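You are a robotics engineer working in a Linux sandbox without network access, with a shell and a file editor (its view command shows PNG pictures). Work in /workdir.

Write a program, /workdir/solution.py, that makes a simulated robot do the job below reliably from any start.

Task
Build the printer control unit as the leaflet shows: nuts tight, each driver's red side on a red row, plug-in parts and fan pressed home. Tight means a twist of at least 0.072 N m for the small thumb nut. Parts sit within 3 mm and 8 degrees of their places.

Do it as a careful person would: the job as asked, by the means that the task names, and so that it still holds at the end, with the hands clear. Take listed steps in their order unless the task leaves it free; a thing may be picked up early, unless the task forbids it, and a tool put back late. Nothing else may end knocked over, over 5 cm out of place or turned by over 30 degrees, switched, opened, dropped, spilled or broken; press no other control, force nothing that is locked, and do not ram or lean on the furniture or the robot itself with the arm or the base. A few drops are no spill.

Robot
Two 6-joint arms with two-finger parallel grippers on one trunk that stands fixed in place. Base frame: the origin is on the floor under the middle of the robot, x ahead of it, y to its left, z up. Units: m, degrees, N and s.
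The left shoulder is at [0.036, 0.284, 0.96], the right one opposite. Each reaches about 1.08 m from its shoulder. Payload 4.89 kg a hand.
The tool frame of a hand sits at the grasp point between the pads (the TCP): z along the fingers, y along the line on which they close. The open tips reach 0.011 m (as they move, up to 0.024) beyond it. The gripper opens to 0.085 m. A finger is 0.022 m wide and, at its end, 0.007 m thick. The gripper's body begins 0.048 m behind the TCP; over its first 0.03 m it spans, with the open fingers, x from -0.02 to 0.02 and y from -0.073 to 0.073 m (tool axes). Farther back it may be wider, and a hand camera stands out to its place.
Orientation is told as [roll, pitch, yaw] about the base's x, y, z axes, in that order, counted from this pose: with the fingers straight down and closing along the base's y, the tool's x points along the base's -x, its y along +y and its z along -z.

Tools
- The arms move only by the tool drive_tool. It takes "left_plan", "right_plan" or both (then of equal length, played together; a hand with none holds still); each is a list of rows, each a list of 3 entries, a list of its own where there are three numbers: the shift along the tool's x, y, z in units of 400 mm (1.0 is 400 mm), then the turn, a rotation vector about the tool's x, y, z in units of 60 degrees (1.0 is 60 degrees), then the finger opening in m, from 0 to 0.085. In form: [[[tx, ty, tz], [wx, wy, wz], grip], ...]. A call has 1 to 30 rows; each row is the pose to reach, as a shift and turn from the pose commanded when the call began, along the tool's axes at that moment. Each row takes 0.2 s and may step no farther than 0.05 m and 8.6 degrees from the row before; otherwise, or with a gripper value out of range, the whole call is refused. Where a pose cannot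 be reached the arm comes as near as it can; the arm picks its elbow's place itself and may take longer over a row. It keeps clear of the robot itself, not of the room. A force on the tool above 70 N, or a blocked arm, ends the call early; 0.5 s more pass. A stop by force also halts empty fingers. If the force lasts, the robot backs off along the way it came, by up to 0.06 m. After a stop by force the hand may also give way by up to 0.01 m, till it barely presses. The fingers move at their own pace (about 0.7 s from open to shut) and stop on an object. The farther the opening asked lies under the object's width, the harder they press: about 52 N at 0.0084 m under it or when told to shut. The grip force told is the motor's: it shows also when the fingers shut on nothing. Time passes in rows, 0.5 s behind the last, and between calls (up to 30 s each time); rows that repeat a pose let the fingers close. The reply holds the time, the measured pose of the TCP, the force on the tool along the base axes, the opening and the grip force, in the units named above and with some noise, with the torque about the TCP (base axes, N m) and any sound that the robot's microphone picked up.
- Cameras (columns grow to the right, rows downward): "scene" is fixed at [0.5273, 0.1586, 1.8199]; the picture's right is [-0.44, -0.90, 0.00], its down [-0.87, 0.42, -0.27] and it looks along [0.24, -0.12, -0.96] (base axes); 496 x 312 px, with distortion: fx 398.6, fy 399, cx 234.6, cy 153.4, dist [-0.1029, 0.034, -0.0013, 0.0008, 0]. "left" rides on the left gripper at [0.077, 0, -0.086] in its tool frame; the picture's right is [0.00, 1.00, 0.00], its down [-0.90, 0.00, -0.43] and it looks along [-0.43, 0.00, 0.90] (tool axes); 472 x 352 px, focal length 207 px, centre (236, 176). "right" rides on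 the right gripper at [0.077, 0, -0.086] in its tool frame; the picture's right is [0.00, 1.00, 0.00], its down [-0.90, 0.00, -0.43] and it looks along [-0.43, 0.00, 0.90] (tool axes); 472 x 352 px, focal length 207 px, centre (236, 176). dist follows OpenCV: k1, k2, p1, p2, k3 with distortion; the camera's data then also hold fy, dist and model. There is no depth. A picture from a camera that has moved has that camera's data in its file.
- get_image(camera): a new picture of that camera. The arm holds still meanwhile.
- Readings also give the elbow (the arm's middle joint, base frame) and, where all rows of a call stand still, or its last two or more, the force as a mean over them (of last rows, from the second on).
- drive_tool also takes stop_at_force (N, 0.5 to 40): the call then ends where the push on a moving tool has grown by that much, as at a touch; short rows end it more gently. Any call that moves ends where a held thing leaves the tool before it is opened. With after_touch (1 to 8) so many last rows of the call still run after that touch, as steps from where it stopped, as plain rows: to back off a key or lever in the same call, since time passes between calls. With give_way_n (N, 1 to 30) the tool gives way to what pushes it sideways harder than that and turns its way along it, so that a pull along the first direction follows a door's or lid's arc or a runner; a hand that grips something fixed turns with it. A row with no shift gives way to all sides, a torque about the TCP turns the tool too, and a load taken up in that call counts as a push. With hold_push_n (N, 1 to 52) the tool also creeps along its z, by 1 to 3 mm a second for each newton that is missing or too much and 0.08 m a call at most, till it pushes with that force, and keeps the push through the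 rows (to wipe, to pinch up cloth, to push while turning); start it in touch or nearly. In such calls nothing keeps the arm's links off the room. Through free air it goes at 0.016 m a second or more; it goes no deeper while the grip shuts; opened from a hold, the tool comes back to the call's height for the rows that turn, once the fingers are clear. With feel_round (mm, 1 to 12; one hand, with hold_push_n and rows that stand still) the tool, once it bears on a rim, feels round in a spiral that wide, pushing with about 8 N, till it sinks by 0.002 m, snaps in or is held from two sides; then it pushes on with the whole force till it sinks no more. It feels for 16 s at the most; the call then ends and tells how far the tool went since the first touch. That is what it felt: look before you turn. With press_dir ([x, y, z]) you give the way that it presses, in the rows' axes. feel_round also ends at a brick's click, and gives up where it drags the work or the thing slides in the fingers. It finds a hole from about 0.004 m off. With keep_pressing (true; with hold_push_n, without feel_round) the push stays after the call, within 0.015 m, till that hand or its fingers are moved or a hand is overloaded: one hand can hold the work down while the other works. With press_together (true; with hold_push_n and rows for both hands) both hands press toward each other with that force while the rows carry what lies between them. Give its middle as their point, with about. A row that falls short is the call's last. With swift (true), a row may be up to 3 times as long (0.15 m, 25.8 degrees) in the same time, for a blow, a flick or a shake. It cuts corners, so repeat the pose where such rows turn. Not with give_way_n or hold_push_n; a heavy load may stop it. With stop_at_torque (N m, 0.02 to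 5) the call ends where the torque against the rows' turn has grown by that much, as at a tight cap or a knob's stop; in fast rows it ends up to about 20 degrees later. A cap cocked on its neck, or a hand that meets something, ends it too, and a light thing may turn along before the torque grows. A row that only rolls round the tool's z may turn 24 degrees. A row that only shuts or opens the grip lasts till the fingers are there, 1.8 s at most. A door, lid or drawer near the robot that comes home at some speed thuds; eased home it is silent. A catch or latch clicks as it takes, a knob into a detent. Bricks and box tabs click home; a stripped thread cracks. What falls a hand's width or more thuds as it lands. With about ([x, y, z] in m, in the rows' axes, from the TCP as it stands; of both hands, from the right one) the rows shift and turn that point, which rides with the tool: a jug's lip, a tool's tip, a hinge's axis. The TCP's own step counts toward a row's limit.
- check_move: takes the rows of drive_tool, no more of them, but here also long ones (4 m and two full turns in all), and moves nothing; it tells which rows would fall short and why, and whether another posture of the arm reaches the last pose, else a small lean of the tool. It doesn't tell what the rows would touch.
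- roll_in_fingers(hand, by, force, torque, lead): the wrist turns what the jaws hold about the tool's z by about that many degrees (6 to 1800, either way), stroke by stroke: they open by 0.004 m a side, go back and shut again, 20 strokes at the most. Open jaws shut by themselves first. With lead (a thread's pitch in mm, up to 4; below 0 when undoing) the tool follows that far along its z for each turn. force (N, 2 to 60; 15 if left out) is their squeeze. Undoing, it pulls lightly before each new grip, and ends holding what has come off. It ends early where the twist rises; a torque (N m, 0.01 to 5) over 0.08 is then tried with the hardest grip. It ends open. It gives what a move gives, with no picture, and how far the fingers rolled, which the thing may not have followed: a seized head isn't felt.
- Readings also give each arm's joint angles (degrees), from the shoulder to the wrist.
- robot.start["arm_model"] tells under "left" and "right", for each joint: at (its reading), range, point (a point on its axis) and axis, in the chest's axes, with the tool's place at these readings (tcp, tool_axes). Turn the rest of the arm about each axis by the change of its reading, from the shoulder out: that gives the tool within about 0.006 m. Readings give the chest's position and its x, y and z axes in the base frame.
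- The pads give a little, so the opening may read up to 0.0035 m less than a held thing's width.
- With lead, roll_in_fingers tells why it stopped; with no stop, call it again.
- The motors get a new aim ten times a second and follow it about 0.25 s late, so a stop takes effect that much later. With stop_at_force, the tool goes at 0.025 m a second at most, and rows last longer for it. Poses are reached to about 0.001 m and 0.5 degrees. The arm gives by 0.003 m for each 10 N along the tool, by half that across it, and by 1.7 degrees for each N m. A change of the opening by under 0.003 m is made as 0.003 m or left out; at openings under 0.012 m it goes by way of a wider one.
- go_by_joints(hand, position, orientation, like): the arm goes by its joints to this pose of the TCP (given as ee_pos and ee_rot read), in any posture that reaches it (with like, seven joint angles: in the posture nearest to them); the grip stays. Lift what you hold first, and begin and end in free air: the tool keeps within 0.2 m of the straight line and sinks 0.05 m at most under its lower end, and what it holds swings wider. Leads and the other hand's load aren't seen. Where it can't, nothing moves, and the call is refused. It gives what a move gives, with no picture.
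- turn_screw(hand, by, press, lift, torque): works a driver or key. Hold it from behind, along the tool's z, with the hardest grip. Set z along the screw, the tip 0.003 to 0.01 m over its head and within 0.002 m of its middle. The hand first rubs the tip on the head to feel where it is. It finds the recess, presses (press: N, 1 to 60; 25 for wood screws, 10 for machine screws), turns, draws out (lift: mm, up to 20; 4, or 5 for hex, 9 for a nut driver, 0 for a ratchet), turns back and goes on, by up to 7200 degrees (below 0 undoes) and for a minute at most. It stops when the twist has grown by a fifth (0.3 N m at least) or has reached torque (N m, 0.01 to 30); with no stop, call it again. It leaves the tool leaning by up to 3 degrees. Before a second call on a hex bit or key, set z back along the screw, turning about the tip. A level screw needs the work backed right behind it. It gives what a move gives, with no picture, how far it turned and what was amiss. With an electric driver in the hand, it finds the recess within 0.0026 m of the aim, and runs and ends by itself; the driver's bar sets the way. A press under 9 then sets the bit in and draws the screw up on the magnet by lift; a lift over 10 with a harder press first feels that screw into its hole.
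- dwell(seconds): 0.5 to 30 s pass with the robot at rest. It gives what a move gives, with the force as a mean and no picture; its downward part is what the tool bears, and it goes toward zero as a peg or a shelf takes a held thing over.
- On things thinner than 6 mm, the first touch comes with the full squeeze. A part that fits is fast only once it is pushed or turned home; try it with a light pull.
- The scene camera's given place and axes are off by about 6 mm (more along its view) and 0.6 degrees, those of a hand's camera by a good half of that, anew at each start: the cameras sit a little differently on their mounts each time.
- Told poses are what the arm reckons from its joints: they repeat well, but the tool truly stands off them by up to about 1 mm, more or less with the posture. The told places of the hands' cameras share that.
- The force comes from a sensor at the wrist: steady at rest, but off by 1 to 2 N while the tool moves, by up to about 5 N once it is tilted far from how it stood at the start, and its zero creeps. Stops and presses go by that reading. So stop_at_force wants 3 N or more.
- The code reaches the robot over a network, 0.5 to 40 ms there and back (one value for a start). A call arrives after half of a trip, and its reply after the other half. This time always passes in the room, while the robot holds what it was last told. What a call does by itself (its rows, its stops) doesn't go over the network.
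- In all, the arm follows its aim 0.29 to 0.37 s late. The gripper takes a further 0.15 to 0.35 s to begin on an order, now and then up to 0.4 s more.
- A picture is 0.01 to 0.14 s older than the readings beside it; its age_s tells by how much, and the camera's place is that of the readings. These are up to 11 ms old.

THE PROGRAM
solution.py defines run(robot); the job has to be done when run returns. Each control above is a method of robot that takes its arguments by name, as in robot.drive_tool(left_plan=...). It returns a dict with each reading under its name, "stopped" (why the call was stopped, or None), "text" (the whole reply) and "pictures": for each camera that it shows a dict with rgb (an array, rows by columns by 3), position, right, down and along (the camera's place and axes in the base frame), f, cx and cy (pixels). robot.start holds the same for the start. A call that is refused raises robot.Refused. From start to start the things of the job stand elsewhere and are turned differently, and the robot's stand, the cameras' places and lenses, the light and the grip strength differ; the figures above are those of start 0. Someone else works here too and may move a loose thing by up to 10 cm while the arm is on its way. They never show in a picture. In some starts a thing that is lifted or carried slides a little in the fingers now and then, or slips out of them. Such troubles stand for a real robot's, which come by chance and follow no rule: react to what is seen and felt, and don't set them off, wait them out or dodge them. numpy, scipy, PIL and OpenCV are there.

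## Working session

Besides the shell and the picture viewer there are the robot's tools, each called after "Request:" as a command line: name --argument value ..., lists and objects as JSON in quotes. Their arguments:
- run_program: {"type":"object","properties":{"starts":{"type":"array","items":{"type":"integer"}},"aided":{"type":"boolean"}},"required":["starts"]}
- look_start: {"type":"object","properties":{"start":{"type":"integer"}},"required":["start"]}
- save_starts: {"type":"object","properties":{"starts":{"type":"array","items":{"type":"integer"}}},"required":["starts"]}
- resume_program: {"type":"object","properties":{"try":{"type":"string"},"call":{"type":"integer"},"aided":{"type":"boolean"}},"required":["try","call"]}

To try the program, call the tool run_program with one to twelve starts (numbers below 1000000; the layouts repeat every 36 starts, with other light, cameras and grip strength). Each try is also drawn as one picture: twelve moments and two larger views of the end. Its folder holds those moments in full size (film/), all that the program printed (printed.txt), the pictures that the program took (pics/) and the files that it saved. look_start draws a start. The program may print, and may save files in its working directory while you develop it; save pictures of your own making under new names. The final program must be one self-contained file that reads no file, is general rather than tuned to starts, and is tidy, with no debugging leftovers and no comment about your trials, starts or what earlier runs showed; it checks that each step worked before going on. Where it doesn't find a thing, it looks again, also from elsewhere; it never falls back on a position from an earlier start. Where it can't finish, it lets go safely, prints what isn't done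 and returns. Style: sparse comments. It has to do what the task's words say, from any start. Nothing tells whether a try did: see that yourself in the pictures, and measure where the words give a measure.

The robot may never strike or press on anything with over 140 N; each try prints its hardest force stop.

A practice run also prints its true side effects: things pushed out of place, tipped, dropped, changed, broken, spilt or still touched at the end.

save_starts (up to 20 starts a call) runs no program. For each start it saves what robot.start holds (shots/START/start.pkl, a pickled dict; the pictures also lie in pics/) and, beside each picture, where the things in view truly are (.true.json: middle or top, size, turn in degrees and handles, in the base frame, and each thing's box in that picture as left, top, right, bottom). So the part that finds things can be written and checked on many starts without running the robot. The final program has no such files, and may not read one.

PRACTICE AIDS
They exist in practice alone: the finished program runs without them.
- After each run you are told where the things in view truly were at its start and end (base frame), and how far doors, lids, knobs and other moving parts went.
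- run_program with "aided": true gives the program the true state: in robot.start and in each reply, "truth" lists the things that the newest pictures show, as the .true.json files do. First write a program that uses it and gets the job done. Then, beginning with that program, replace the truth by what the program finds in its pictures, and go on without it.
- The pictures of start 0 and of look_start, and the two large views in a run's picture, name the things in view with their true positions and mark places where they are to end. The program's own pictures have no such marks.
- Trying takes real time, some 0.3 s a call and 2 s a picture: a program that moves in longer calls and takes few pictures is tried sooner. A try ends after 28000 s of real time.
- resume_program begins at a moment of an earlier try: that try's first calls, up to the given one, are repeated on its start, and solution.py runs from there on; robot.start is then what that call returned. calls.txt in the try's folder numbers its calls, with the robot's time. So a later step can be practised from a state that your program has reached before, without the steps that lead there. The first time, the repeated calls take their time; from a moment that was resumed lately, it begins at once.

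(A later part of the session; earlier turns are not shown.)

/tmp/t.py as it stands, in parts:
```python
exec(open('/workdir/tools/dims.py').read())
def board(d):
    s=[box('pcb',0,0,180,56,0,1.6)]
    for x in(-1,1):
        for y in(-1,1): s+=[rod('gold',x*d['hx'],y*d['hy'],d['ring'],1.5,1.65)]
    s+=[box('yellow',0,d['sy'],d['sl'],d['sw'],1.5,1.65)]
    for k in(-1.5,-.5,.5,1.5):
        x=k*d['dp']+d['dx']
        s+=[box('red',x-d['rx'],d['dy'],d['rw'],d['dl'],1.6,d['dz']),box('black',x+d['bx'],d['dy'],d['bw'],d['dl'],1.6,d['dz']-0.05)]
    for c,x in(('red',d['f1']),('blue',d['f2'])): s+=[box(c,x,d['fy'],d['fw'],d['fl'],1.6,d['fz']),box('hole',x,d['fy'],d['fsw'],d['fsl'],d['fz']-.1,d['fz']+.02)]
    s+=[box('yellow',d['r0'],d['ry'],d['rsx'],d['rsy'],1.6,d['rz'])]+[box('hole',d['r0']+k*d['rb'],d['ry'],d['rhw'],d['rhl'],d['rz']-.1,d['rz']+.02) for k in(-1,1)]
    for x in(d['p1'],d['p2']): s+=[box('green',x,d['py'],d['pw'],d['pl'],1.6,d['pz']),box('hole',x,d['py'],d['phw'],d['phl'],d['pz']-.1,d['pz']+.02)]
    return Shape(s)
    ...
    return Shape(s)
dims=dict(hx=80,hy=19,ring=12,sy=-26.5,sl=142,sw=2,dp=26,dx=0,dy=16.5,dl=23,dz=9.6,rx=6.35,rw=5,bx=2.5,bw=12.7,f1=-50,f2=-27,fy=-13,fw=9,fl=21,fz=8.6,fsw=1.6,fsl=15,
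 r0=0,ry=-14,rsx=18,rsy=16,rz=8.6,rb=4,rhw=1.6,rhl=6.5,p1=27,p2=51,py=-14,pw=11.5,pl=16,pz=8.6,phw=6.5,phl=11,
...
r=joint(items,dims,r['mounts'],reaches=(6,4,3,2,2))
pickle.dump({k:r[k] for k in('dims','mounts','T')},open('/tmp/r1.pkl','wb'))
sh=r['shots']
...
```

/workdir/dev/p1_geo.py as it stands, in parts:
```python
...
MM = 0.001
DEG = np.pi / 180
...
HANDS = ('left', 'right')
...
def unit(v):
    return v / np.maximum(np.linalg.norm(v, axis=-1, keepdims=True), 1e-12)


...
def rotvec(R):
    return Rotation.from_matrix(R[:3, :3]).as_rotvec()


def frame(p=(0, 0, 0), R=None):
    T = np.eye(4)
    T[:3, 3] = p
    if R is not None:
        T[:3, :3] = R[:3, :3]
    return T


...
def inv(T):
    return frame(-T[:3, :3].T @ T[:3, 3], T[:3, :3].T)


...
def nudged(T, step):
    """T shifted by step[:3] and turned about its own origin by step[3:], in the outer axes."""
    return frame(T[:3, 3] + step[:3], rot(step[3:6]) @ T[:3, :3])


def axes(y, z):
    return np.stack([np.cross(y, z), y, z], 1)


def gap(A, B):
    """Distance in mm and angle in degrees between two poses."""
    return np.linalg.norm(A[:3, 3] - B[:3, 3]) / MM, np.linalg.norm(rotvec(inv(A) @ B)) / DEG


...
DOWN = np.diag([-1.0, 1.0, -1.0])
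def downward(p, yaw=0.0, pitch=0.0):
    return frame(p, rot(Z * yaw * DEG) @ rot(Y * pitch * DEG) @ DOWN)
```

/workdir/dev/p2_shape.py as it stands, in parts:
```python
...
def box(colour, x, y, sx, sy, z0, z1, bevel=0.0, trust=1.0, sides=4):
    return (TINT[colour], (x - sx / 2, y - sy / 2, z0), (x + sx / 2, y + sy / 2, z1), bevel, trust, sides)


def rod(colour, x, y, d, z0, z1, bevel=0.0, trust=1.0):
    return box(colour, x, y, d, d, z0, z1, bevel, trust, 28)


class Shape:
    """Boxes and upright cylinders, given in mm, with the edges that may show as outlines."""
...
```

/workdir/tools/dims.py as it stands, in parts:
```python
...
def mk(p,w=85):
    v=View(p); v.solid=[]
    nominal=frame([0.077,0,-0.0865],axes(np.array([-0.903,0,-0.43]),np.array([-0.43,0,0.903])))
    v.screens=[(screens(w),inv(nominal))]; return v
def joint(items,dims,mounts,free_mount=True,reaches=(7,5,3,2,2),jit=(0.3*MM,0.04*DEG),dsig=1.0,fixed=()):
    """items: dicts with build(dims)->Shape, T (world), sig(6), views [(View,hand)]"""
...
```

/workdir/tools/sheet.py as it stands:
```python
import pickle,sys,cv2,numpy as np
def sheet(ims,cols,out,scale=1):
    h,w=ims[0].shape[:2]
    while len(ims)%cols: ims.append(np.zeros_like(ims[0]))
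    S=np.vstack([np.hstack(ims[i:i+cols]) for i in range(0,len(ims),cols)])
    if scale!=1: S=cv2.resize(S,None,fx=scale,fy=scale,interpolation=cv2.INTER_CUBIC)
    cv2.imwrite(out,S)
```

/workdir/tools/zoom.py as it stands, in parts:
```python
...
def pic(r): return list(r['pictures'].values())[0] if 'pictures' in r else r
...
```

View /workdir/v/a.png

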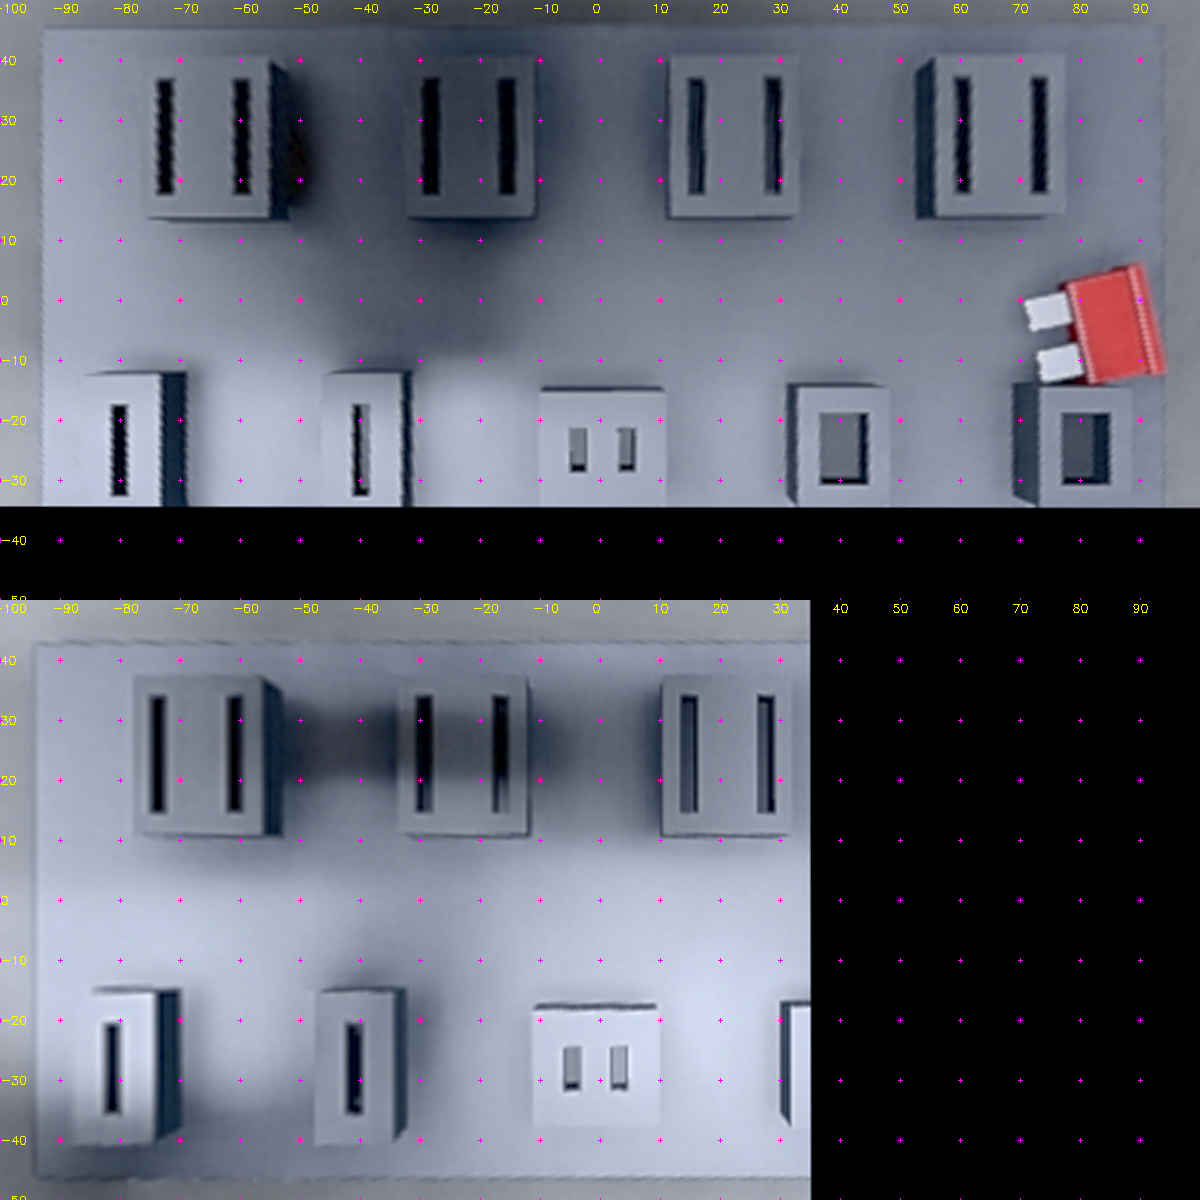

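```bash
cd /workdir && cat > tools/truth.py <<'E'
import json,glob
def truth(s):
    out=[]
    for f in sorted(glob.glob(f'/workdir/shots/{s}/pics/*.true.json')):
        for t in json.load(open(f))['things']:
            if not any(u['name']==t['name'] and u['centre']==t['centre'] for u in out): out.append(t)
    return out
E
python3 - <<'E'
exec(open('/workdir/tools/truth.py').read())
import collections
cnt=collections.Counter()
for s in range(36):
    T=truth(s); odd=[]
    for t in T:
        n=t['name']; cnt[(n,t['tilt'],t['centre'][2])]+=1
        nom={'nylon standoff':(0,0.736),'small thumb nut':(0,0.736),'stepper driver':(104,0.737),'red fuse':(87,0.732),'blue fuse':(87,0.732),'yellow relay':(90,0.737)}.get(n)
        if nom and (abs(t['tilt']-nom[0])>1 or abs(t['centre'][2]-nom[1])>0.0015): odd.append((n,t['centre'],t['yaw'],t['tilt']))
    p=[t for t in T if t['name']=='power supply']
    print(s,len(T),p[0]['centre'][:2] if p else None,p[0]['yaw'] if p else None,odd)
for k,v in sorted(cnt.items()): print(k,v)
E
```

```text
0 16 [0.857, 0.002] -92.0 [('red fuse', [0.859, 0.165, 0.737], 103.0, 87)]
1 16 [0.87, -0.027] -98.0 []
2 16 [0.867, 0.002] -90.0 []
3 16 [0.883, -0.022] -88.0 []
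4 16 [0.86, -0.1] -90.0 [('yellow relay', [0.912, 0.112, 0.742], -55.0, 90)]
5 16 [0.995, 0.059] -90.0 []
6 16 [0.848, -0.089] -167.0 []
7 16 [0.888, 0.026] -85.0 []
8 16 [0.883, -0.11] -92.0 [('stepper driver', [0.822, 0.059, 0.742], -45.0, 104)]
9 16 [0.889, 0.02] -87.0 [('red fuse', [0.863, 0.285, 0.737], 74.0, 87), ('blue fuse', [0.872, 0.379, 0.737], 9.0, 87)]
10 16 [0.843, 0.107] -179.0 [('blue fuse', [0.936, 0.436, 0.737], -14.0, 84)]
11 16 [0.937, -0.02] -84.0 []
12 16 [0.911, 0.069] -92.0 [('blue fuse', [0.914, 0.303, 0.737], 81.0, 87)]
13 16 [0.91, 0.05] -90.0 [('stepper driver', [0.868, 0.281, 0.74], -136.0, 98)]
14 16 [0.86, 0.0] -90.0 []
15 16 [0.872, -0.123] -86.0 []
16 16 [0.887, -0.231] -92.0 []
17 16 [0.85, -0.065] -91.0 [('blue fuse', [0.915, 0.233, 0.737], 170.0, 87)]
18 16 [0.743, -0.055] -106.0 [('red fuse', [0.846, 0.156, 0.747], 2.0, 0)]
19 16 [0.839, 0.1] 169.0 []
20 16 [0.925, -0.16] -94.0 []
21 16 [0.86, 0.05] -90.0 []
22 16 [0.782, 0.046] 176.0 []
23 16 [0.79, -0.226] 94.0 []
24 16 [0.849, 0.014] -87.0 []
25 16 [0.883, -0.054] -96.0 [('stepper driver', [0.89, 0.303, 0.74], 136.0, 105)]
26 16 [0.85, -0.08] -88.0 []
27 16 [0.859, 0.031] -89.0 []
28 16 [0.882, -0.081] -91.0 []
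29 16 [0.875, -0.103] -96.0 [('stepper driver', [0.879, 0.145, 0.742], 98.0, 104)]
30 16 [0.86, -0.05] -90.0 [('blue fuse', [0.905, 0.209, 0.734], -2.0, 101)]
31 16 [0.853, 0.009] -88.0 []
32 16 [0.918, -0.031] -97.0 []
33 16 [0.86, 0.0] -90.0 [('stepper driver', [0.859, 0.139, 0.74], -146.0, 105), ('red fuse', [0.881, 0.221, 0.737], -70.0, 87)]
34 16 [0.86, -0.1] -90.0 [('blue fuse', [0.808, 0.107, 0.734], 176.0, 98)]
35 16 [0.929, -0.077] -97.0 [('blue fuse', [0.854, 0.124, 0.734], -149.0, 77)]
('blue fuse', 77, 0.734) 1
('blue fuse', 84, 0.737) 1
('blue fuse', 87, 0.732) 29
('blue fuse', 87, 0.737) 3
('blue fuse', 98, 0.734) 1
('blue fuse', 101, 0.734) 1
('nylon standoff', 0, 0.736) 139
('power supply', 0, 0.758) 36
('printer mainboard', 0, 0.747) 36
('red fuse', 0, 0.747) 1
('red fuse', 87, 0.732) 31
('red fuse', 87, 0.737) 3
('small thumb nut', 0, 0.736) 142
('stepper driver', 98, 0.74) 1
('stepper driver', 104, 0.737) 139
('stepper driver', 104, 0.742) 2
('stepper driver', 105, 0.74) 2
('yellow relay', 90, 0.737) 7
('yellow relay', 90, 0.742) 1
```

```bash
cd /workdir && python3 - <<'E'
exec(open('/workdir/tools/zoom.py').read())
ims=[]
for s in (0,5,16,18,23,10):
    d=pickle.load(open(f'shots/{s}/start.pkl','rb'))
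    ims+= [cv2.resize(np.ascontiguousarray(d['pictures'][h]['rgb'][::-1,::-1,::-1]),(400,298)) for h in('left','right')]
sheet(ims,4,'v/a.png')
E
```

```text
(no output)
```

View /workdir/v/a.png

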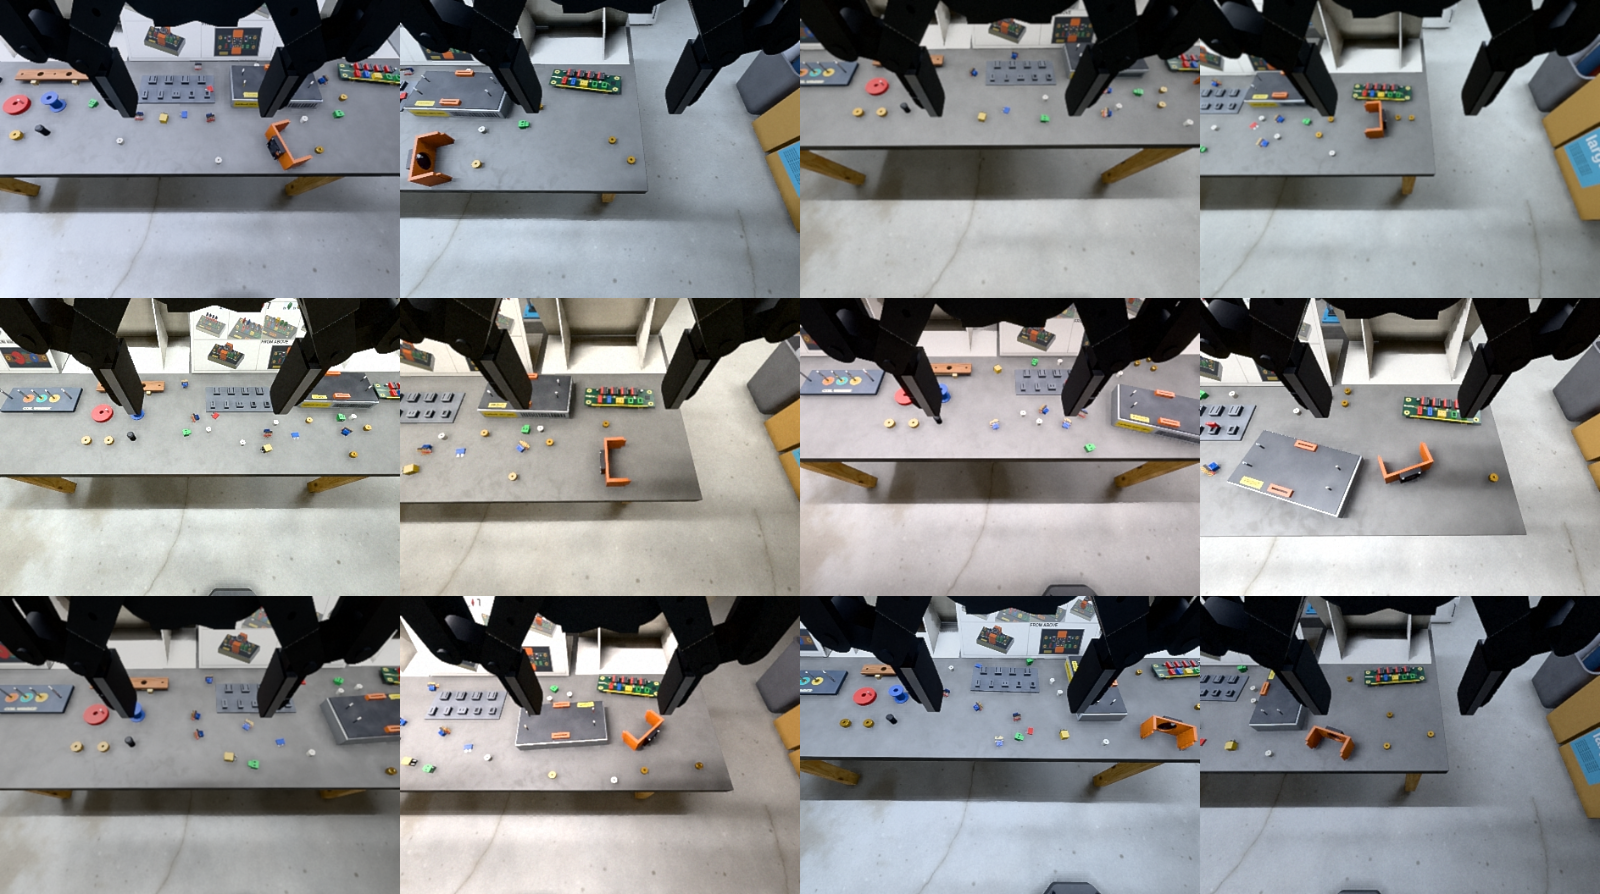

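```bash
cd /workdir && python3 - <<'E'
exec(open('/workdir/tools/zoom.py').read())
L6=pickle.load(open('/workdir/runs/006_start0/log.pkl','rb'))
L7=pickle.load(open('/workdir/runs/007_start0/log.pkl','rb'))
ims=[]
for i in (0,2,4,6):
    a=pic(L6[i])['rgb'][::-1,::-1,::-1][:180,76:396]
    ims.append(cv2.resize((255*(a/255.)**(1/1.8)).astype(np.uint8),None,fx=2.5,fy=2.5,interpolation=cv2.INTER_CUBIC))
for i in (19,20):
    a=pic(L7[i])['rgb'][::-1,::-1,::-1][60:240,76:396]
    ims.append(cv2.resize((255*(a/255.)**(1/1.8)).astype(np.uint8),None,fx=2.5,fy=2.5,interpolation=cv2.INTER_CUBIC))
sheet(ims,2,'v/a.png')
E
```

```text
(no output)
```

View /workdir/v/a.png

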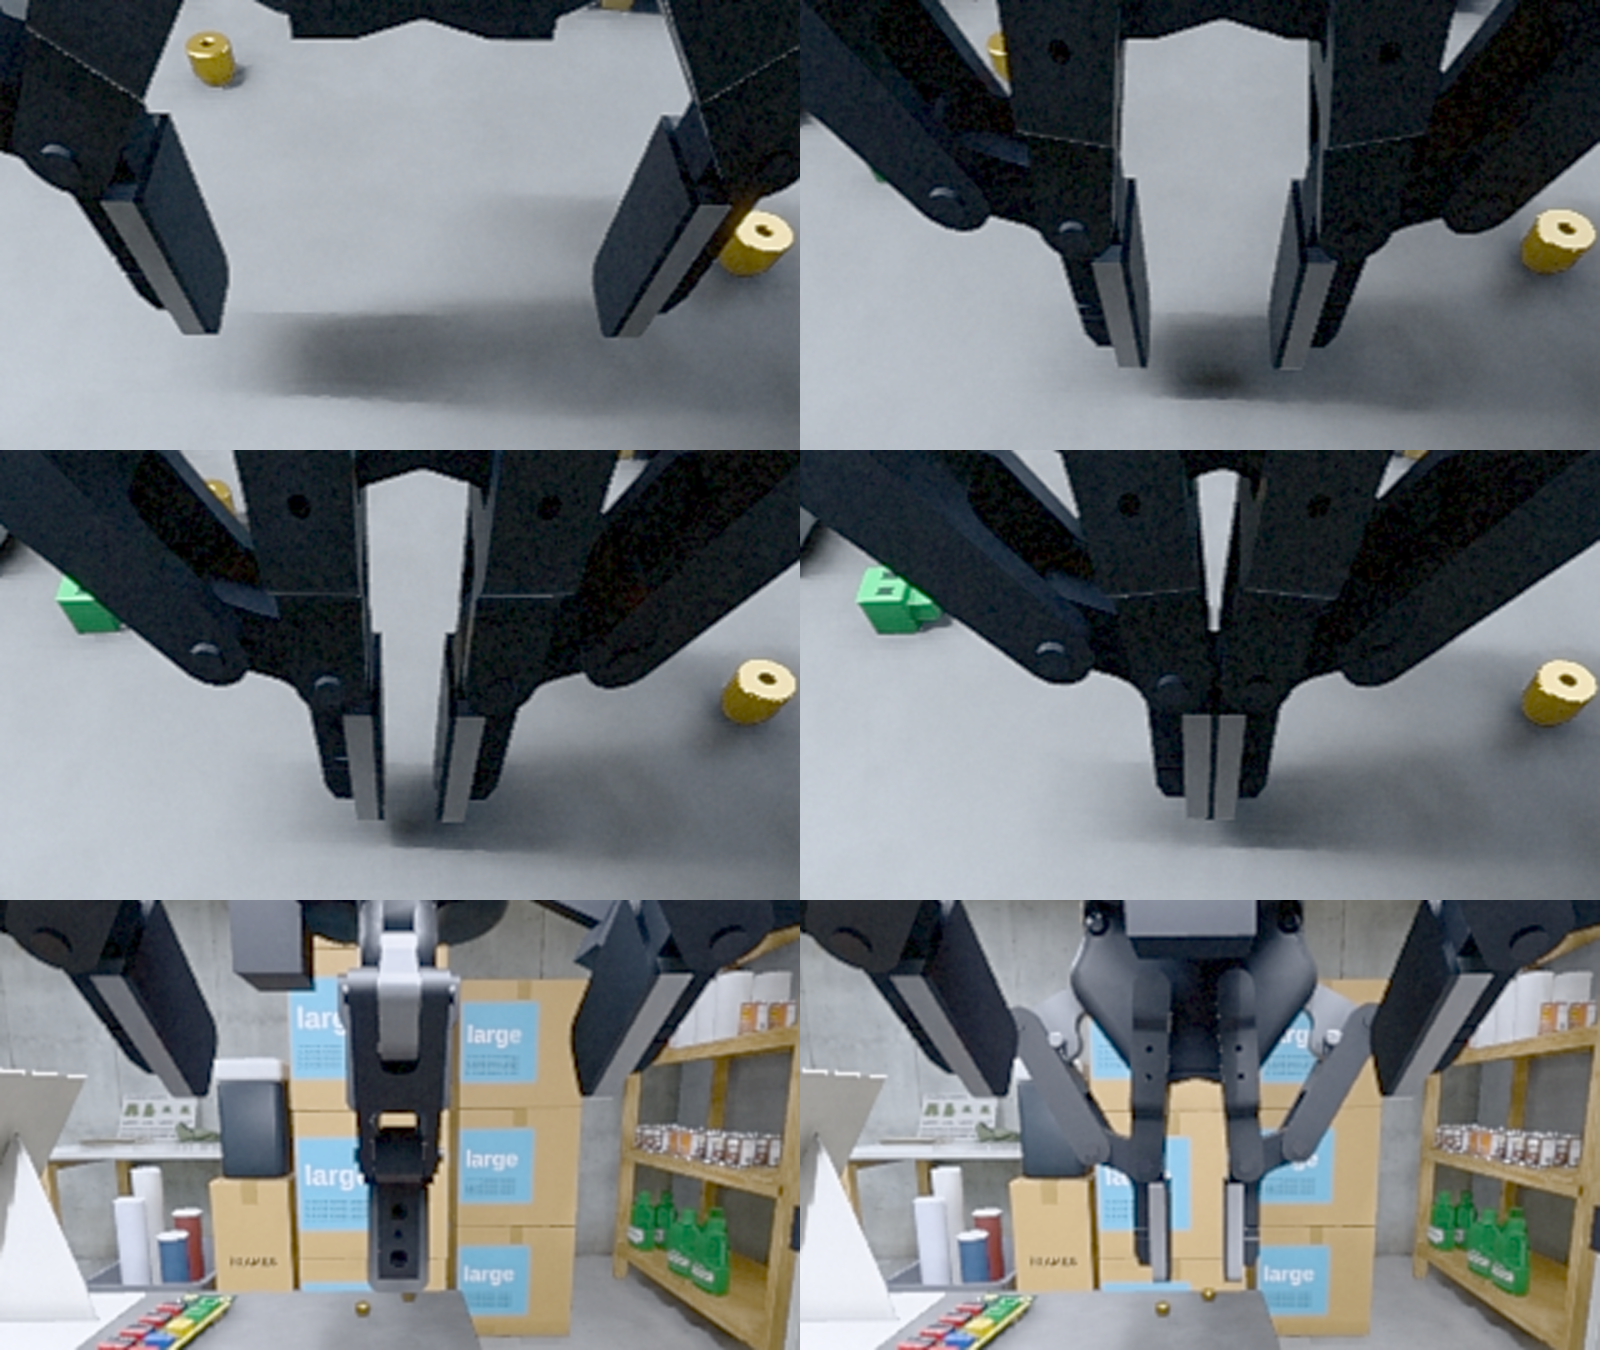

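```bash
cd /workdir && cat > /tmp/t4.py <<'E'
exec(open('/workdir/tools/dims.py').read())
src=open('/tmp/t.py').read()
exec(src[src.index('def board'):src.index('dims=dict')])
r1=pickle.load(open('/tmp/r1.pkl','rb'))
NOM=frame([0.077,0,-0.0865],axes(unit(np.array([-0.903,0,-0.43])),unit(np.array([-0.43,0,0.903]))))
def mk2(p):
    v=mk(p); h=p['hand']; tool=frame(p['state'][h+'_ee_pos'],v.told[:3,:3]@NOM[:3,:3].T); v.told=tool@NOM; return v,h
dims=dict(r1['dims']); dims.update(h=36,H=40,ft=50,th=7)
S=[3*MM,3*MM,1*MM,0.05*DEG,0.05*DEG,1*DEG]
d=frame([0.0015,0,0])
items=[dict(name='board',build=board,T=d@r1['T'][0],sig=S,views=[mk2(p) for p in L7[0:6]]),
 dict(name='psu',build=psu,T=d@r1['T'][1],sig=S,views=[mk2(p) for p in L7[13:19]+L7[22:26]]),
 dict(name='fan',build=fan,T=d@r1['T'][2]@frame([0,0,4.6*MM]),sig=S,views=[mk2(p) for p in L7[6:13]])]
m0={'right':r1['mounts']['right'],'left':frame([-0.001,-0.002,-0.002])}
r=joint(items,dims,m0,fixed=list(dims),reaches=(6,4,3))
for it,T in zip(items,r['T']): it['T']=T
r=joint(items,dims,r['mounts'],reaches=(3,2,2))
for h,m in r['mounts'].items(): print(h,m[:3,3]/MM,rotvec(m)/DEG)
pickle.dump({k:r[k] for k in('dims','mounts','T')},open('/tmp/r3.pkl','wb'))
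E
python3 /tmp/t4.py | tail -12
```

```text
reach 3 n 18143 median|e| 0.185
reach 2 n 18127 median|e| 0.168
reach 2 n 18235 median|e| 0.165
{'hx': (79.5, 0.06), 'hy': (19.16, 0.05), 'ring': (11.6, 0.06), 'sy': (-27.03, 0.05), 'sl': (141.65, 0.27), 'sw': (2.57, 0.05), 'dp': (26.18, 0.03), 'dx': (-0.05, 0.58), 'dy': (14.66, 0.06), 'dl': (22.6, 0.1), 'dz': (10.08, 0.13), 'rx': (6.32, 0.58), 'rw': (4.71, 0.07), 'bx': (2.41, 0.58), 'bw': (12.57, 0.11), 'f1': (-50.28, 0.06), 'f2': (-27.08, 0.07), 'fy': (-15.11, 0.07), 'fw': (9.39, 0.09), 'fl': (21.06, 0.14), 'fz': (10.05, 0.12), 'fsw': (1.57, 0.08), 'fsl': (14.73, 0.26), 'r0': (0.04, 0.08), 'ry': (-17.1, 0.08), 'rsx': (17.67, 0.14), 'rsy': (15.04, 0.17), 'rz': (10.14, 0.15), 'rb': (4.05, 0.07), 'rhw': (1.53, 0.14), 'rhl': (6.61, 0.27), 'p1': (27.17, 0.09), 'p2': (51.29, 0.1), 'py': (-16.99, 0.07), 'pw': (11.35, 0.13), 'pl': (15.55, 0.16), 'pz': (10.17, 0.13), 'phw': (6.57, 0.12), 'phl': (11.11, 0.16), 'cz': (30.16, 0.44), 'kx': (207.87, 0.18), 'ky': (109.53, 0.13), 'kz': (35.58, 0.36), 'oy': (44.14, 0.05), 'ol': (40.35, 0.11), 'ow': (12.09, 0.07), 'oz': (43.85, 0.37), 'osl': (30.33, 0.31), 'osw': (3.24, 0.11), 'lx': (-60.17, 0.08), 'ly': (-45.17, 0.06), 'll': (40.57, 0.12), 'lw': (12.49, 0.07), 'ux': (79.26, 0.08), 'uy': (19.11, 0.06), 'ud': (3.42, 0.08), 'uz': (54.91, 0.4), 'L': (94.39, 0.19), 'h': (35.86, 0.14), 'H': (40.27, 0.15), 'fa': (40.08, 0.12), 'ft': (50.1, 0.17), 'lt': (5.55, 0.08), 'ty': (44.22, 0.1), 'tl': (30.16, 0.39), 'tw': (2.63, 0.17), 'th': (6.85, 0.15)}
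right mount [ 0.0061  0.4505 -0.1173] [ 0.0849 -0.0059 -0.0174] sd [0.1912 0.2251 0.3064]
left mount [-0.0939  0.7218  0.1385] [ 0.075   0.0032 -0.0117] sd [0.3279 0.3447 0.3512]
board [ 0.9089 -0.2862  0.743 ] [ -0.0091  -0.0458 -98.05  ]
psu [0.8564 0.0025 0.7317] [ -0.1298   0.0304 -91.5742]
fan [ 0.6925 -0.0151  0.7529] [-156.3014   89.9365  -49.4845]
jitter rms [0.1284 0.1525 0.1606 0.0089 0.0059 0.0077]
right [ 2.2925 -2.6603  0.535 ] [ 0.036  -0.0024 -0.3378]
left [-0.9778 -0.3709 -4.113 ] [0.0032 0.0844 0.1455]
```

```bash
cd /workdir && python3 - <<'E'
import pickle,numpy as np
for s in range(0,36,3):
    d=pickle.load(open(f'shots/{s}/start.pkl','rb')); print(s,d['chest position'],d['chest axes'][0],d['left_ee_pos'],d['right_ee_pos'],d['left_ee_rot'],d['right_ee_rot'])
print([k for k in d]); print(d['arm_model']['left'])
E
cat > dev/p5_arm.py <<'E'
# ---------------------------------------------------------------- arms

UPPER_ARM, FOREARM, SIDESTEP, WRIST, HAND = 0.425, 0.392, 0.134, 0.1, 0.242
SHOULDER = np.array([0.06, 0.42, 0.96])
JOINT_LOW = np.array([-165, -90, 13, -60, 14, -171])
JOINT_HIGH = np.array([165, 108, 160, 268, 165, 171])
MIRROR = {'left': np.ones(3), 'right': np.array([1.0, -1.0, 1.0])}


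class Setback(Exception):
    """A step did not go as planned and has to be taken up anew."""


def joints(hand, T):
    """Joint angles for a tool pose, or None if it is not comfortably within reach."""
    x, z, p = (T[:3, k] * MIRROR[hand] for k in (0, 2, 3))
    w = p - HAND * z - SHOULDER
    pan = -np.arcsin(min(SIDESTEP / np.hypot(w[0], w[1]), 1)) - np.arctan2(w[1], w[0])
    ahead, side = np.array([np.cos(pan), -np.sin(pan), 0]), np.array([np.sin(pan), np.cos(pan), 0])
    n = unit(np.cross(z, side))
    w = w - WRIST * n
    bend = ((w @ ahead) ** 2 + w[2] ** 2 - UPPER_ARM ** 2 - FOREARM ** 2) / (2 * UPPER_ARM * FOREARM)
    elbow = np.arccos(np.clip(bend, -1, 1))
    lift = np.arctan2(w @ ahead, w[2]) - np.arctan2(FOREARM * np.sin(elbow), UPPER_ARM + FOREARM * bend)
    q = np.array([pan, lift, elbow, lift + elbow - np.arctan2(-n[2], n @ ahead), np.arccos(-z @ side),
                  np.arctan2(np.cross(n, x) @ z, -n @ x)]) / DEG
    return q if (q > JOINT_LOW).all() and (q < JOINT_HIGH).all() else None


def tool_pose(hand, q):
    pan, lift, elbow, pitch, swing, roll = q * DEG
    ahead, side = np.array([np.cos(pan), -np.sin(pan), 0]), np.array([np.sin(pan), np.cos(pan), 0])
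    n = ahead * np.cos(lift + elbow - pitch) - Z * np.sin(lift + elbow - pitch)
    z = np.cross(side, n) * np.sin(swing) - side * np.cos(swing)
    x = np.cross(z, n) * np.sin(roll) - n * np.cos(roll)
    p = SHOULDER - side * SIDESTEP + n * WRIST + z * HAND
    for length, angle in ((UPPER_ARM, lift), (FOREARM, lift + elbow)):
        p = p + length * (ahead * np.sin(angle) + Z * np.cos(angle))
    x, z, p = (v * MIRROR[hand] for v in (x, z, p))
    return frame(p, axes(np.cross(z, x), z))


def straight(A, B, step=40, turn=7.5):
    """Poses from just after A to B, at most step mm and turn degrees apart."""
    distance, angle = gap(A, B)
    count = max(int(np.ceil(max(distance / step, angle / turn))), 1)
    change = np.concatenate([B[:3, 3] - A[:3, 3], rotvec(B @ inv(A))])
    return [nudged(A, change * k / count) for k in range(1, count + 1)]


class Arm:
    """One arm with its gripper and camera. Openings are in mm."""

    def __init__(self, robot, hand, readings):
        self.robot, self.hand, self.readings = robot, hand, readings
        self.opening = min(self.width, 85)
        self.mount = CAMERA
        self.held, self.hold = None, None

    @property
    def pose(self):
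        turn = Rotation.from_euler('xyz', self.readings[self.hand + '_ee_rot'], degrees=True)
        return frame(self.readings[self.hand + '_ee_pos'], turn.as_matrix() @ DOWN)

    @property
    def width(self):
        return self.readings[self.hand + '_grip_width'] / MM

    @property
    def force(self):
        return np.array(self.readings[self.hand + '_ft_force'])

    def reaches(self, *poses):
        return all(joints(self.hand, T) is not None for T in poses)

    def call(self, control, **arguments):
        try:
            reply = getattr(self.robot, control)(**arguments)
        except self.robot.Refused as refusal:
            raise Setback(f'{control} was refused: {refusal}')
        self.readings.update(reply)
        return reply

    def follow(self, path, opening=None, **options):
        """Drives through the poses; returns why the arm stopped early, if it did."""
        self.opening = self.opening if opening is None else float(np.clip(opening, 0, 85))
        while path:
            back, rows = inv(self.pose), []
            for T in path[:30]:
                turn = rotvec(back @ T) / DEG
                if rows and np.linalg.norm(turn) > 160:
                    break
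                rows.append([((back @ T)[:3, 3] / 0.4).tolist(), (turn / 60).tolist(), self.opening * MM])
            path = path[len(rows):]
            stopped = self.call('drive_tool', **{self.hand + '_plan': rows}, **options)['stopped']
            if stopped:
                return stopped
        return None

    def line(self, T, opening=None, step=40, rest=0, **options):
        return self.follow(straight(self.pose, T, step) + [T] * rest, opening, **options)

    def settle(self, T, within=0.25):
        for _ in range(3):
            distance, angle = gap(self.pose, T)
            if distance < within and angle < within:
                break
            self.line(T)

    def grip(self, opening):
        self.follow([self.pose], opening)

    def look(self):
        return View(self.robot.get_image(camera=self.hand)['pictures'][self.hand], self)


E
cat > dev/p3_models.py <<'E'
# ---------------------------------------------------------------- the things of the job (mm)

BOTH = (-1, 1)
STUDS = [(79 * i, 19 * j) for i in BOTH for j in BOTH]
DECK, BLOCK_TOP, STUD_TOP, STANDOFF_TOP, PCB_TOP, SOCKET_TOP = 36, 44, 56, 12, 1.6, 9.7
SOCKETS = {
    'driver': [(x, 14.5) for x in (-39, -13, 13, 39)], 'red fuse': [(-50, -15)], 'blue fuse': [(-27, -15)],
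    'plug': [(27, -17), (51, -17)], 'relay': [(0, -17)]}


def mark(colour, x, y, sx, sy, z, trust=1.0, sides=4):
    return box(colour, x, y, sx, sy, z - 0.1, z + 0.02, trust=trust, sides=sides)


def supply_solids():
    yield box('steel', 0, 0, 215, 115, 0, 31, trust=0.15)
    yield box('deck', 0, 0, 207.5, 109, 31, DECK, trust=0.3)
    yield mark('gold', -60, -45, 40.4, 12.4, DECK)
    for j in BOTH:
        yield box('orange', 0, 44 * j, 40.2, 12, DECK, BLOCK_TOP)
        yield mark('hole', 0, 44 * j, 30.3, 3.2, BLOCK_TOP, 0.3)
    for x, y in STUDS:
        yield rod('steel', x, y, 3.6, DECK, STUD_TOP)


def board_solids():
    top = SOCKET_TOP
    yield box('pcb', 0, 0, 180, 56, 0, PCB_TOP, trust=0.5)
    yield mark('yellow', 0, -26.85, 140.8, 2.5, PCB_TOP)
    for x, y in STUDS:
        yield mark('gold', x, y, 11.5, 11.5, PCB_TOP, sides=28)
    for x, y in SOCKETS['driver']:
        yield box('red', x - 6.35, y, 4.7, 22.5, PCB_TOP, top)
        yield box('black', x + 2.35, y, 12.6, 22.5, PCB_TOP, top - 0.05, trust=0.5)
    for colour in ('red', 'blue'):
        x, y = SOCKETS[colour + ' fuse'][0]
        yield box(colour, x, y, 9.3, 20.9, PCB_TOP, top)
        yield mark('hole', x, y, 1.55, 14.6, top)
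    x, y = SOCKETS['relay'][0]
    yield box('yellow', x, y, 17.5, 15, PCB_TOP, top)
    for i in BOTH:
        yield mark('hole', x + 4 * i, y, 1.5, 6.6, top)
    for x, y in SOCKETS['plug']:
        yield box('green', x, y, 11.3, 15.5, PCB_TOP, top)
        yield mark('hole', x, y, 6.5, 11.1, top)


def driver_solids():
    yield box('blue', 0, 0, 9.4, 14.2, 4.6, 16)
    yield box('white', 0, 0, 10.2, 20.3, 2.5, 4.5, trust=0.3)
    for i, colour in zip(BOTH, ('red', 'black')):
        yield box(colour, 6.35 * i, 0, 2.55, 20.5, 0, 4.6)
        yield box('brass', 6.35 * i, 0, 0.64, 18.4, -6, 0, trust=0)


def fuse_solids(colour):
    yield box(colour, 0, 0, 3.9, 18.3, 0, 10.2, 0.2)
    yield box(colour, 0, 0, 5.2, 19.2, 10.2, 12.5, 0.2)
    for j in BOTH:
        yield box('steel', 0, 4.65 * j, 0.7, 5.3, -6.3, 0, trust=0.5)


def relay_solids():
    yield box('yellow', 0, 0, 16.2, 14.8, 2, 20.2, 0.3)
    yield box('black', 0, 0, 16.1, 14.6, 0, 2)
    for i in BOTH:
        yield box('steel', 4 * i, 0, 0.8, 6, -7, 0, trust=0.2)


def plug_solids():
    yield box('green', 0, 0, 12.1, 15.9, 0, 13.9, 0.2)
    yield box('green', 0, 0, 5.8, 10.8, -7.1, 0)
    for j in BOTH:
        yield box('black', 6.05, 3.8 * j, 0.1, 3.9, 2.9, 7.8)


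def fan_solids():
    yield box('orange', 0, 0, 44, 93.8, 35.9, 40.1)
    yield box('black', 0, 0, 40, 40, 40.1, 50, trust=0.5)
    for j in BOTH:
        yield box('orange', 0, 44.15 * j, 44, 5.5, 0, 35.9)
        yield box('orange', 0, 44 * j, 30, 2.7, -6.9, 0)


def caddy_solids():
    yield box('steel', 0, 0, 186, 88, 0, 5, trust=0)
    for x in (-66, -22, 22, 66):
        yield box('steel', x, 26, 21.5, 26.5, 5, 12, trust=0)
        yield from (mark('hole', x + 6.35 * i, 26, 2.6, 19.5, 12) for i in BOTH)
    for x, sx, sy in ((-80, 13, 26), (-40, 13, 26), (0, 20.5, 20), (40, 15.5, 21), (80, 15.5, 21)):
        yield box('steel', x, -26, sx, sy, 5, 12, trust=0)
    yield from (mark('hole', x, -26, 2.6, 15.5, 12) for x in (-80, -40))
    yield from (mark('hole', x, -26, 2.6, 7.5, 12) for x in (-4, 4))
    yield from (mark('hole', x, -26, 8, 12, 12) for x in (40, 80))


SHAPES = {kind: Shape(solids) for kind, solids in {
    'supply': supply_solids(), 'board': board_solids(), 'caddy': caddy_solids(), 'fan': fan_solids(),
    'driver': driver_solids(), 'relay': relay_solids(), 'plug': plug_solids(),
    'red fuse': fuse_solids('red'), 'blue fuse': fuse_solids('blue'),
    'standoff': [rod('white', 0, 0, 13.1, 0, 12)] + [mark('hole', 0, 0, 4.3, 4.3, z, sides=28) for z in (0.08, 12)],
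    'nut': [rod('brass', 0, 0, 15.6, 4, 12), rod('brass', 0, 0, 10, 0, 4)]
    + [mark('hole', 0, 0, 4.5, 4.5, z, sides=28) for z in (0.08, 12)]}.items()}

CAMERA = frame([0.077, 0, -0.0863], axes(unit(np.array([-0.903, 0, -0.43])), unit(np.array([-0.43, 0, 0.903]))))


def fingertip(opening):
    """How far the fingertips lie beyond the TCP, in mm."""
    return np.sqrt(57.15 ** 2 - (opening / 2 - 6) ** 2) - 32.85


E
cat > /tmp/e5.py <<'E'
import pickle
class View:
    def __init__(s,p,arm): s.d=dict(p); s.d['hand']=arm.hand; s.d['state']={k:v for k,v in arm.readings.items() if k not in('pictures','text','truth','arm_model')}
def run(robot):
    readings=dict(robot.start); arms={h:Arm(robot,h,readings) for h in HANDS}; log=[]
    truth={}
    for h,k in (('left',1),('right',-1)):
        a=arms[h]
        for x,y,z,pitch,w in [(0.73,0.09,0.90,0,85),(0.73,0.29,0.90,0,85),(0.73,0.49,0.90,0,85),(0.87,0.49,0.90,-10,85),(0.87,0.29,0.90,-10,85),(0.87,0.09,0.90,-10,85)]:
            T=downward([x,k*y,z],0,pitch); assert a.reaches(T)
            st=a.line(T,w,rest=1)
            if st: print(st)
            r=robot.get_image(camera=h); v=View(r['pictures'][h],a); v.d['truth']=r.get('truth'); log.append(v.d)
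        a.line(downward([0.6,k*0.42,0.95]))
    pickle.dump(log,open('log.pkl','wb'))
E
cat dev/p1_geo.py dev/p2_shape.py dev/p3_models.py dev/p5_arm.py /tmp/e5.py > solution.py
```

```text
0 [-0.0001, 0.0001, 0.9601] [1.0, -0.0004, 0.0] [0.5963, 0.1899, 1.0005] [0.6353, -0.3263, 0.9919] [0.0, 0.1, 0.0] [0.0, 0.0, 0.0]
3 [-0.0002, 0.0001, 0.9601] [1.0, -0.0004, 0.0] [0.6656, 0.3309, 1.0779] [0.704, -0.2119, 0.9979] [0.0, 0.0, 0.0] [0.0, 0.0, 0.0]
6 [-0.0003, 0.0, 0.9598] [1.0, -0.0004, 0.0] [0.5772, 0.2769, 1.0069] [0.6394, -0.2659, 1.0795] [0.0, -0.1, 0.1] [0.0, 0.0, 0.0]
9 [0.0, 0.0001, 0.9601] [1.0, -0.0004, 0.0] [0.4925, 0.3657, 1.0679] [0.5472, -0.1215, 1.0442] [0.0, 0.0, 0.0] [0.1, 0.0, -0.1]
12 [0.0001, 0.0001, 0.9601] [1.0, -0.0004, 0.0] [0.4953, 0.3922, 1.0001] [0.5535, -0.0878, 1.0058] [-0.1, 0.0, -0.1] [0.0, 0.0, 0.0]
15 [0.0002, 0.0, 0.9601] [1.0, -0.0004, 0.0] [0.5327, 0.1738, 1.0344] [0.5949, -0.2228, 1.038] [0.0, 0.0, -0.1] [0.0, 0.0, -0.1]
18 [0.0001, 0.0001, 0.9602] [1.0, -0.0004, 0.0] [0.558, 0.3437, 1.0237] [0.712, -0.2412, 0.9907] [0.0, -0.1, -0.1] [-0.1, -0.1, 0.0]
21 [0.0, -0.0, 0.96] [1.0, -0.0004, 0.0] [0.5771, 0.2631, 1.084] [0.542, -0.1447, 1.0706] [0.0, 0.0, 0.0] [0.1, -0.1, -0.1]
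24 [0.0001, -0.0001, 0.96] [1.0, -0.0004, 0.0] [0.5247, 0.3086, 1.0822] [0.5572, -0.2066, 1.0047] [0.0, 0.0, -0.1] [0.1, 0.0, -0.1]
27 [0.0001, -0.0, 0.96] [1.0, -0.0004, 0.0] [0.5561, 0.2762, 1.0452] [0.5657, -0.1874, 1.0634] [0.0, 0.0, -0.1] [0.0, 0.0, 0.0]
30 [0.0, -0.0001, 0.9599] [1.0, 0.0, 0.0] [0.6197, 0.3048, 1.0675] [0.5682, -0.3373, 0.9798] [0.0, 0.0, 0.0] [0.0, -0.1, 0.0]
33 [-0.0001, 0.0001, 0.9601] [1.0, -0.0004, 0.0] [0.661, 0.4108, 0.9904] [0.6952, -0.2744, 1.0203] [0.0, 0.0, 0.0] [0.0, 0.0, -0.1]
['stopped', 'text', 'time_s', 'left_ee_pos', 'left_ee_rot', 'left_ft_force', 'left_wrist_torque', 'left_grip_width', 'left_grasp_force', 'left_joint angles', 'left_elbow', 'right_ee_pos', 'right_ee_rot', 'right_ft_force', 'right_wrist_torque', 'right_grip_width', 'right_grasp_force', 'right_joint angles', 'right_elbow', 'chest position', 'chest axes', 'pictures', 'arm_model']
{'at': [-12.03, 16.12, 0.0, 94.16, 110.3, 90.0, -12.04], 'range': [[-170.0, 170.0], [-95.0, 112.0], [0.0, 0.0], [2.0, 164.0], [-66.0, 273.0], [-170.0, 170.0], [-175.0, 175.0]], 'point': [[0.06, 0.42, 0.0], [0.0888, 0.285, 0.0], [0.0888, 0.285, 0.0], [0.1769, 0.4377, 0.4083], [0.5365, 0.5144, 0.2724], [0.563, 0.3902, 0.2724], [0.6608, 0.411, 0.1725]], 'axis': [[0.0, 0.0, -1.0], [-0.2084, 0.978, 0.0], [0.0, 0.0, 0.0], [-0.2084, 0.978, 0.0], [0.2084, -0.978, 0.0], [0.978, 0.2084, 0.0003], [-0.0003, -0.0001, 1.0]], 'slides': [False, False, False, False, False, False, False], 'tcp': [0.6608, 0.4111, 0.0304], 'tool_axes': [[-1.0, 0.0001, -0.0003], [0.0001, 1.0, 0.0001], [0.0003, 0.0001, -1.0]]}
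```

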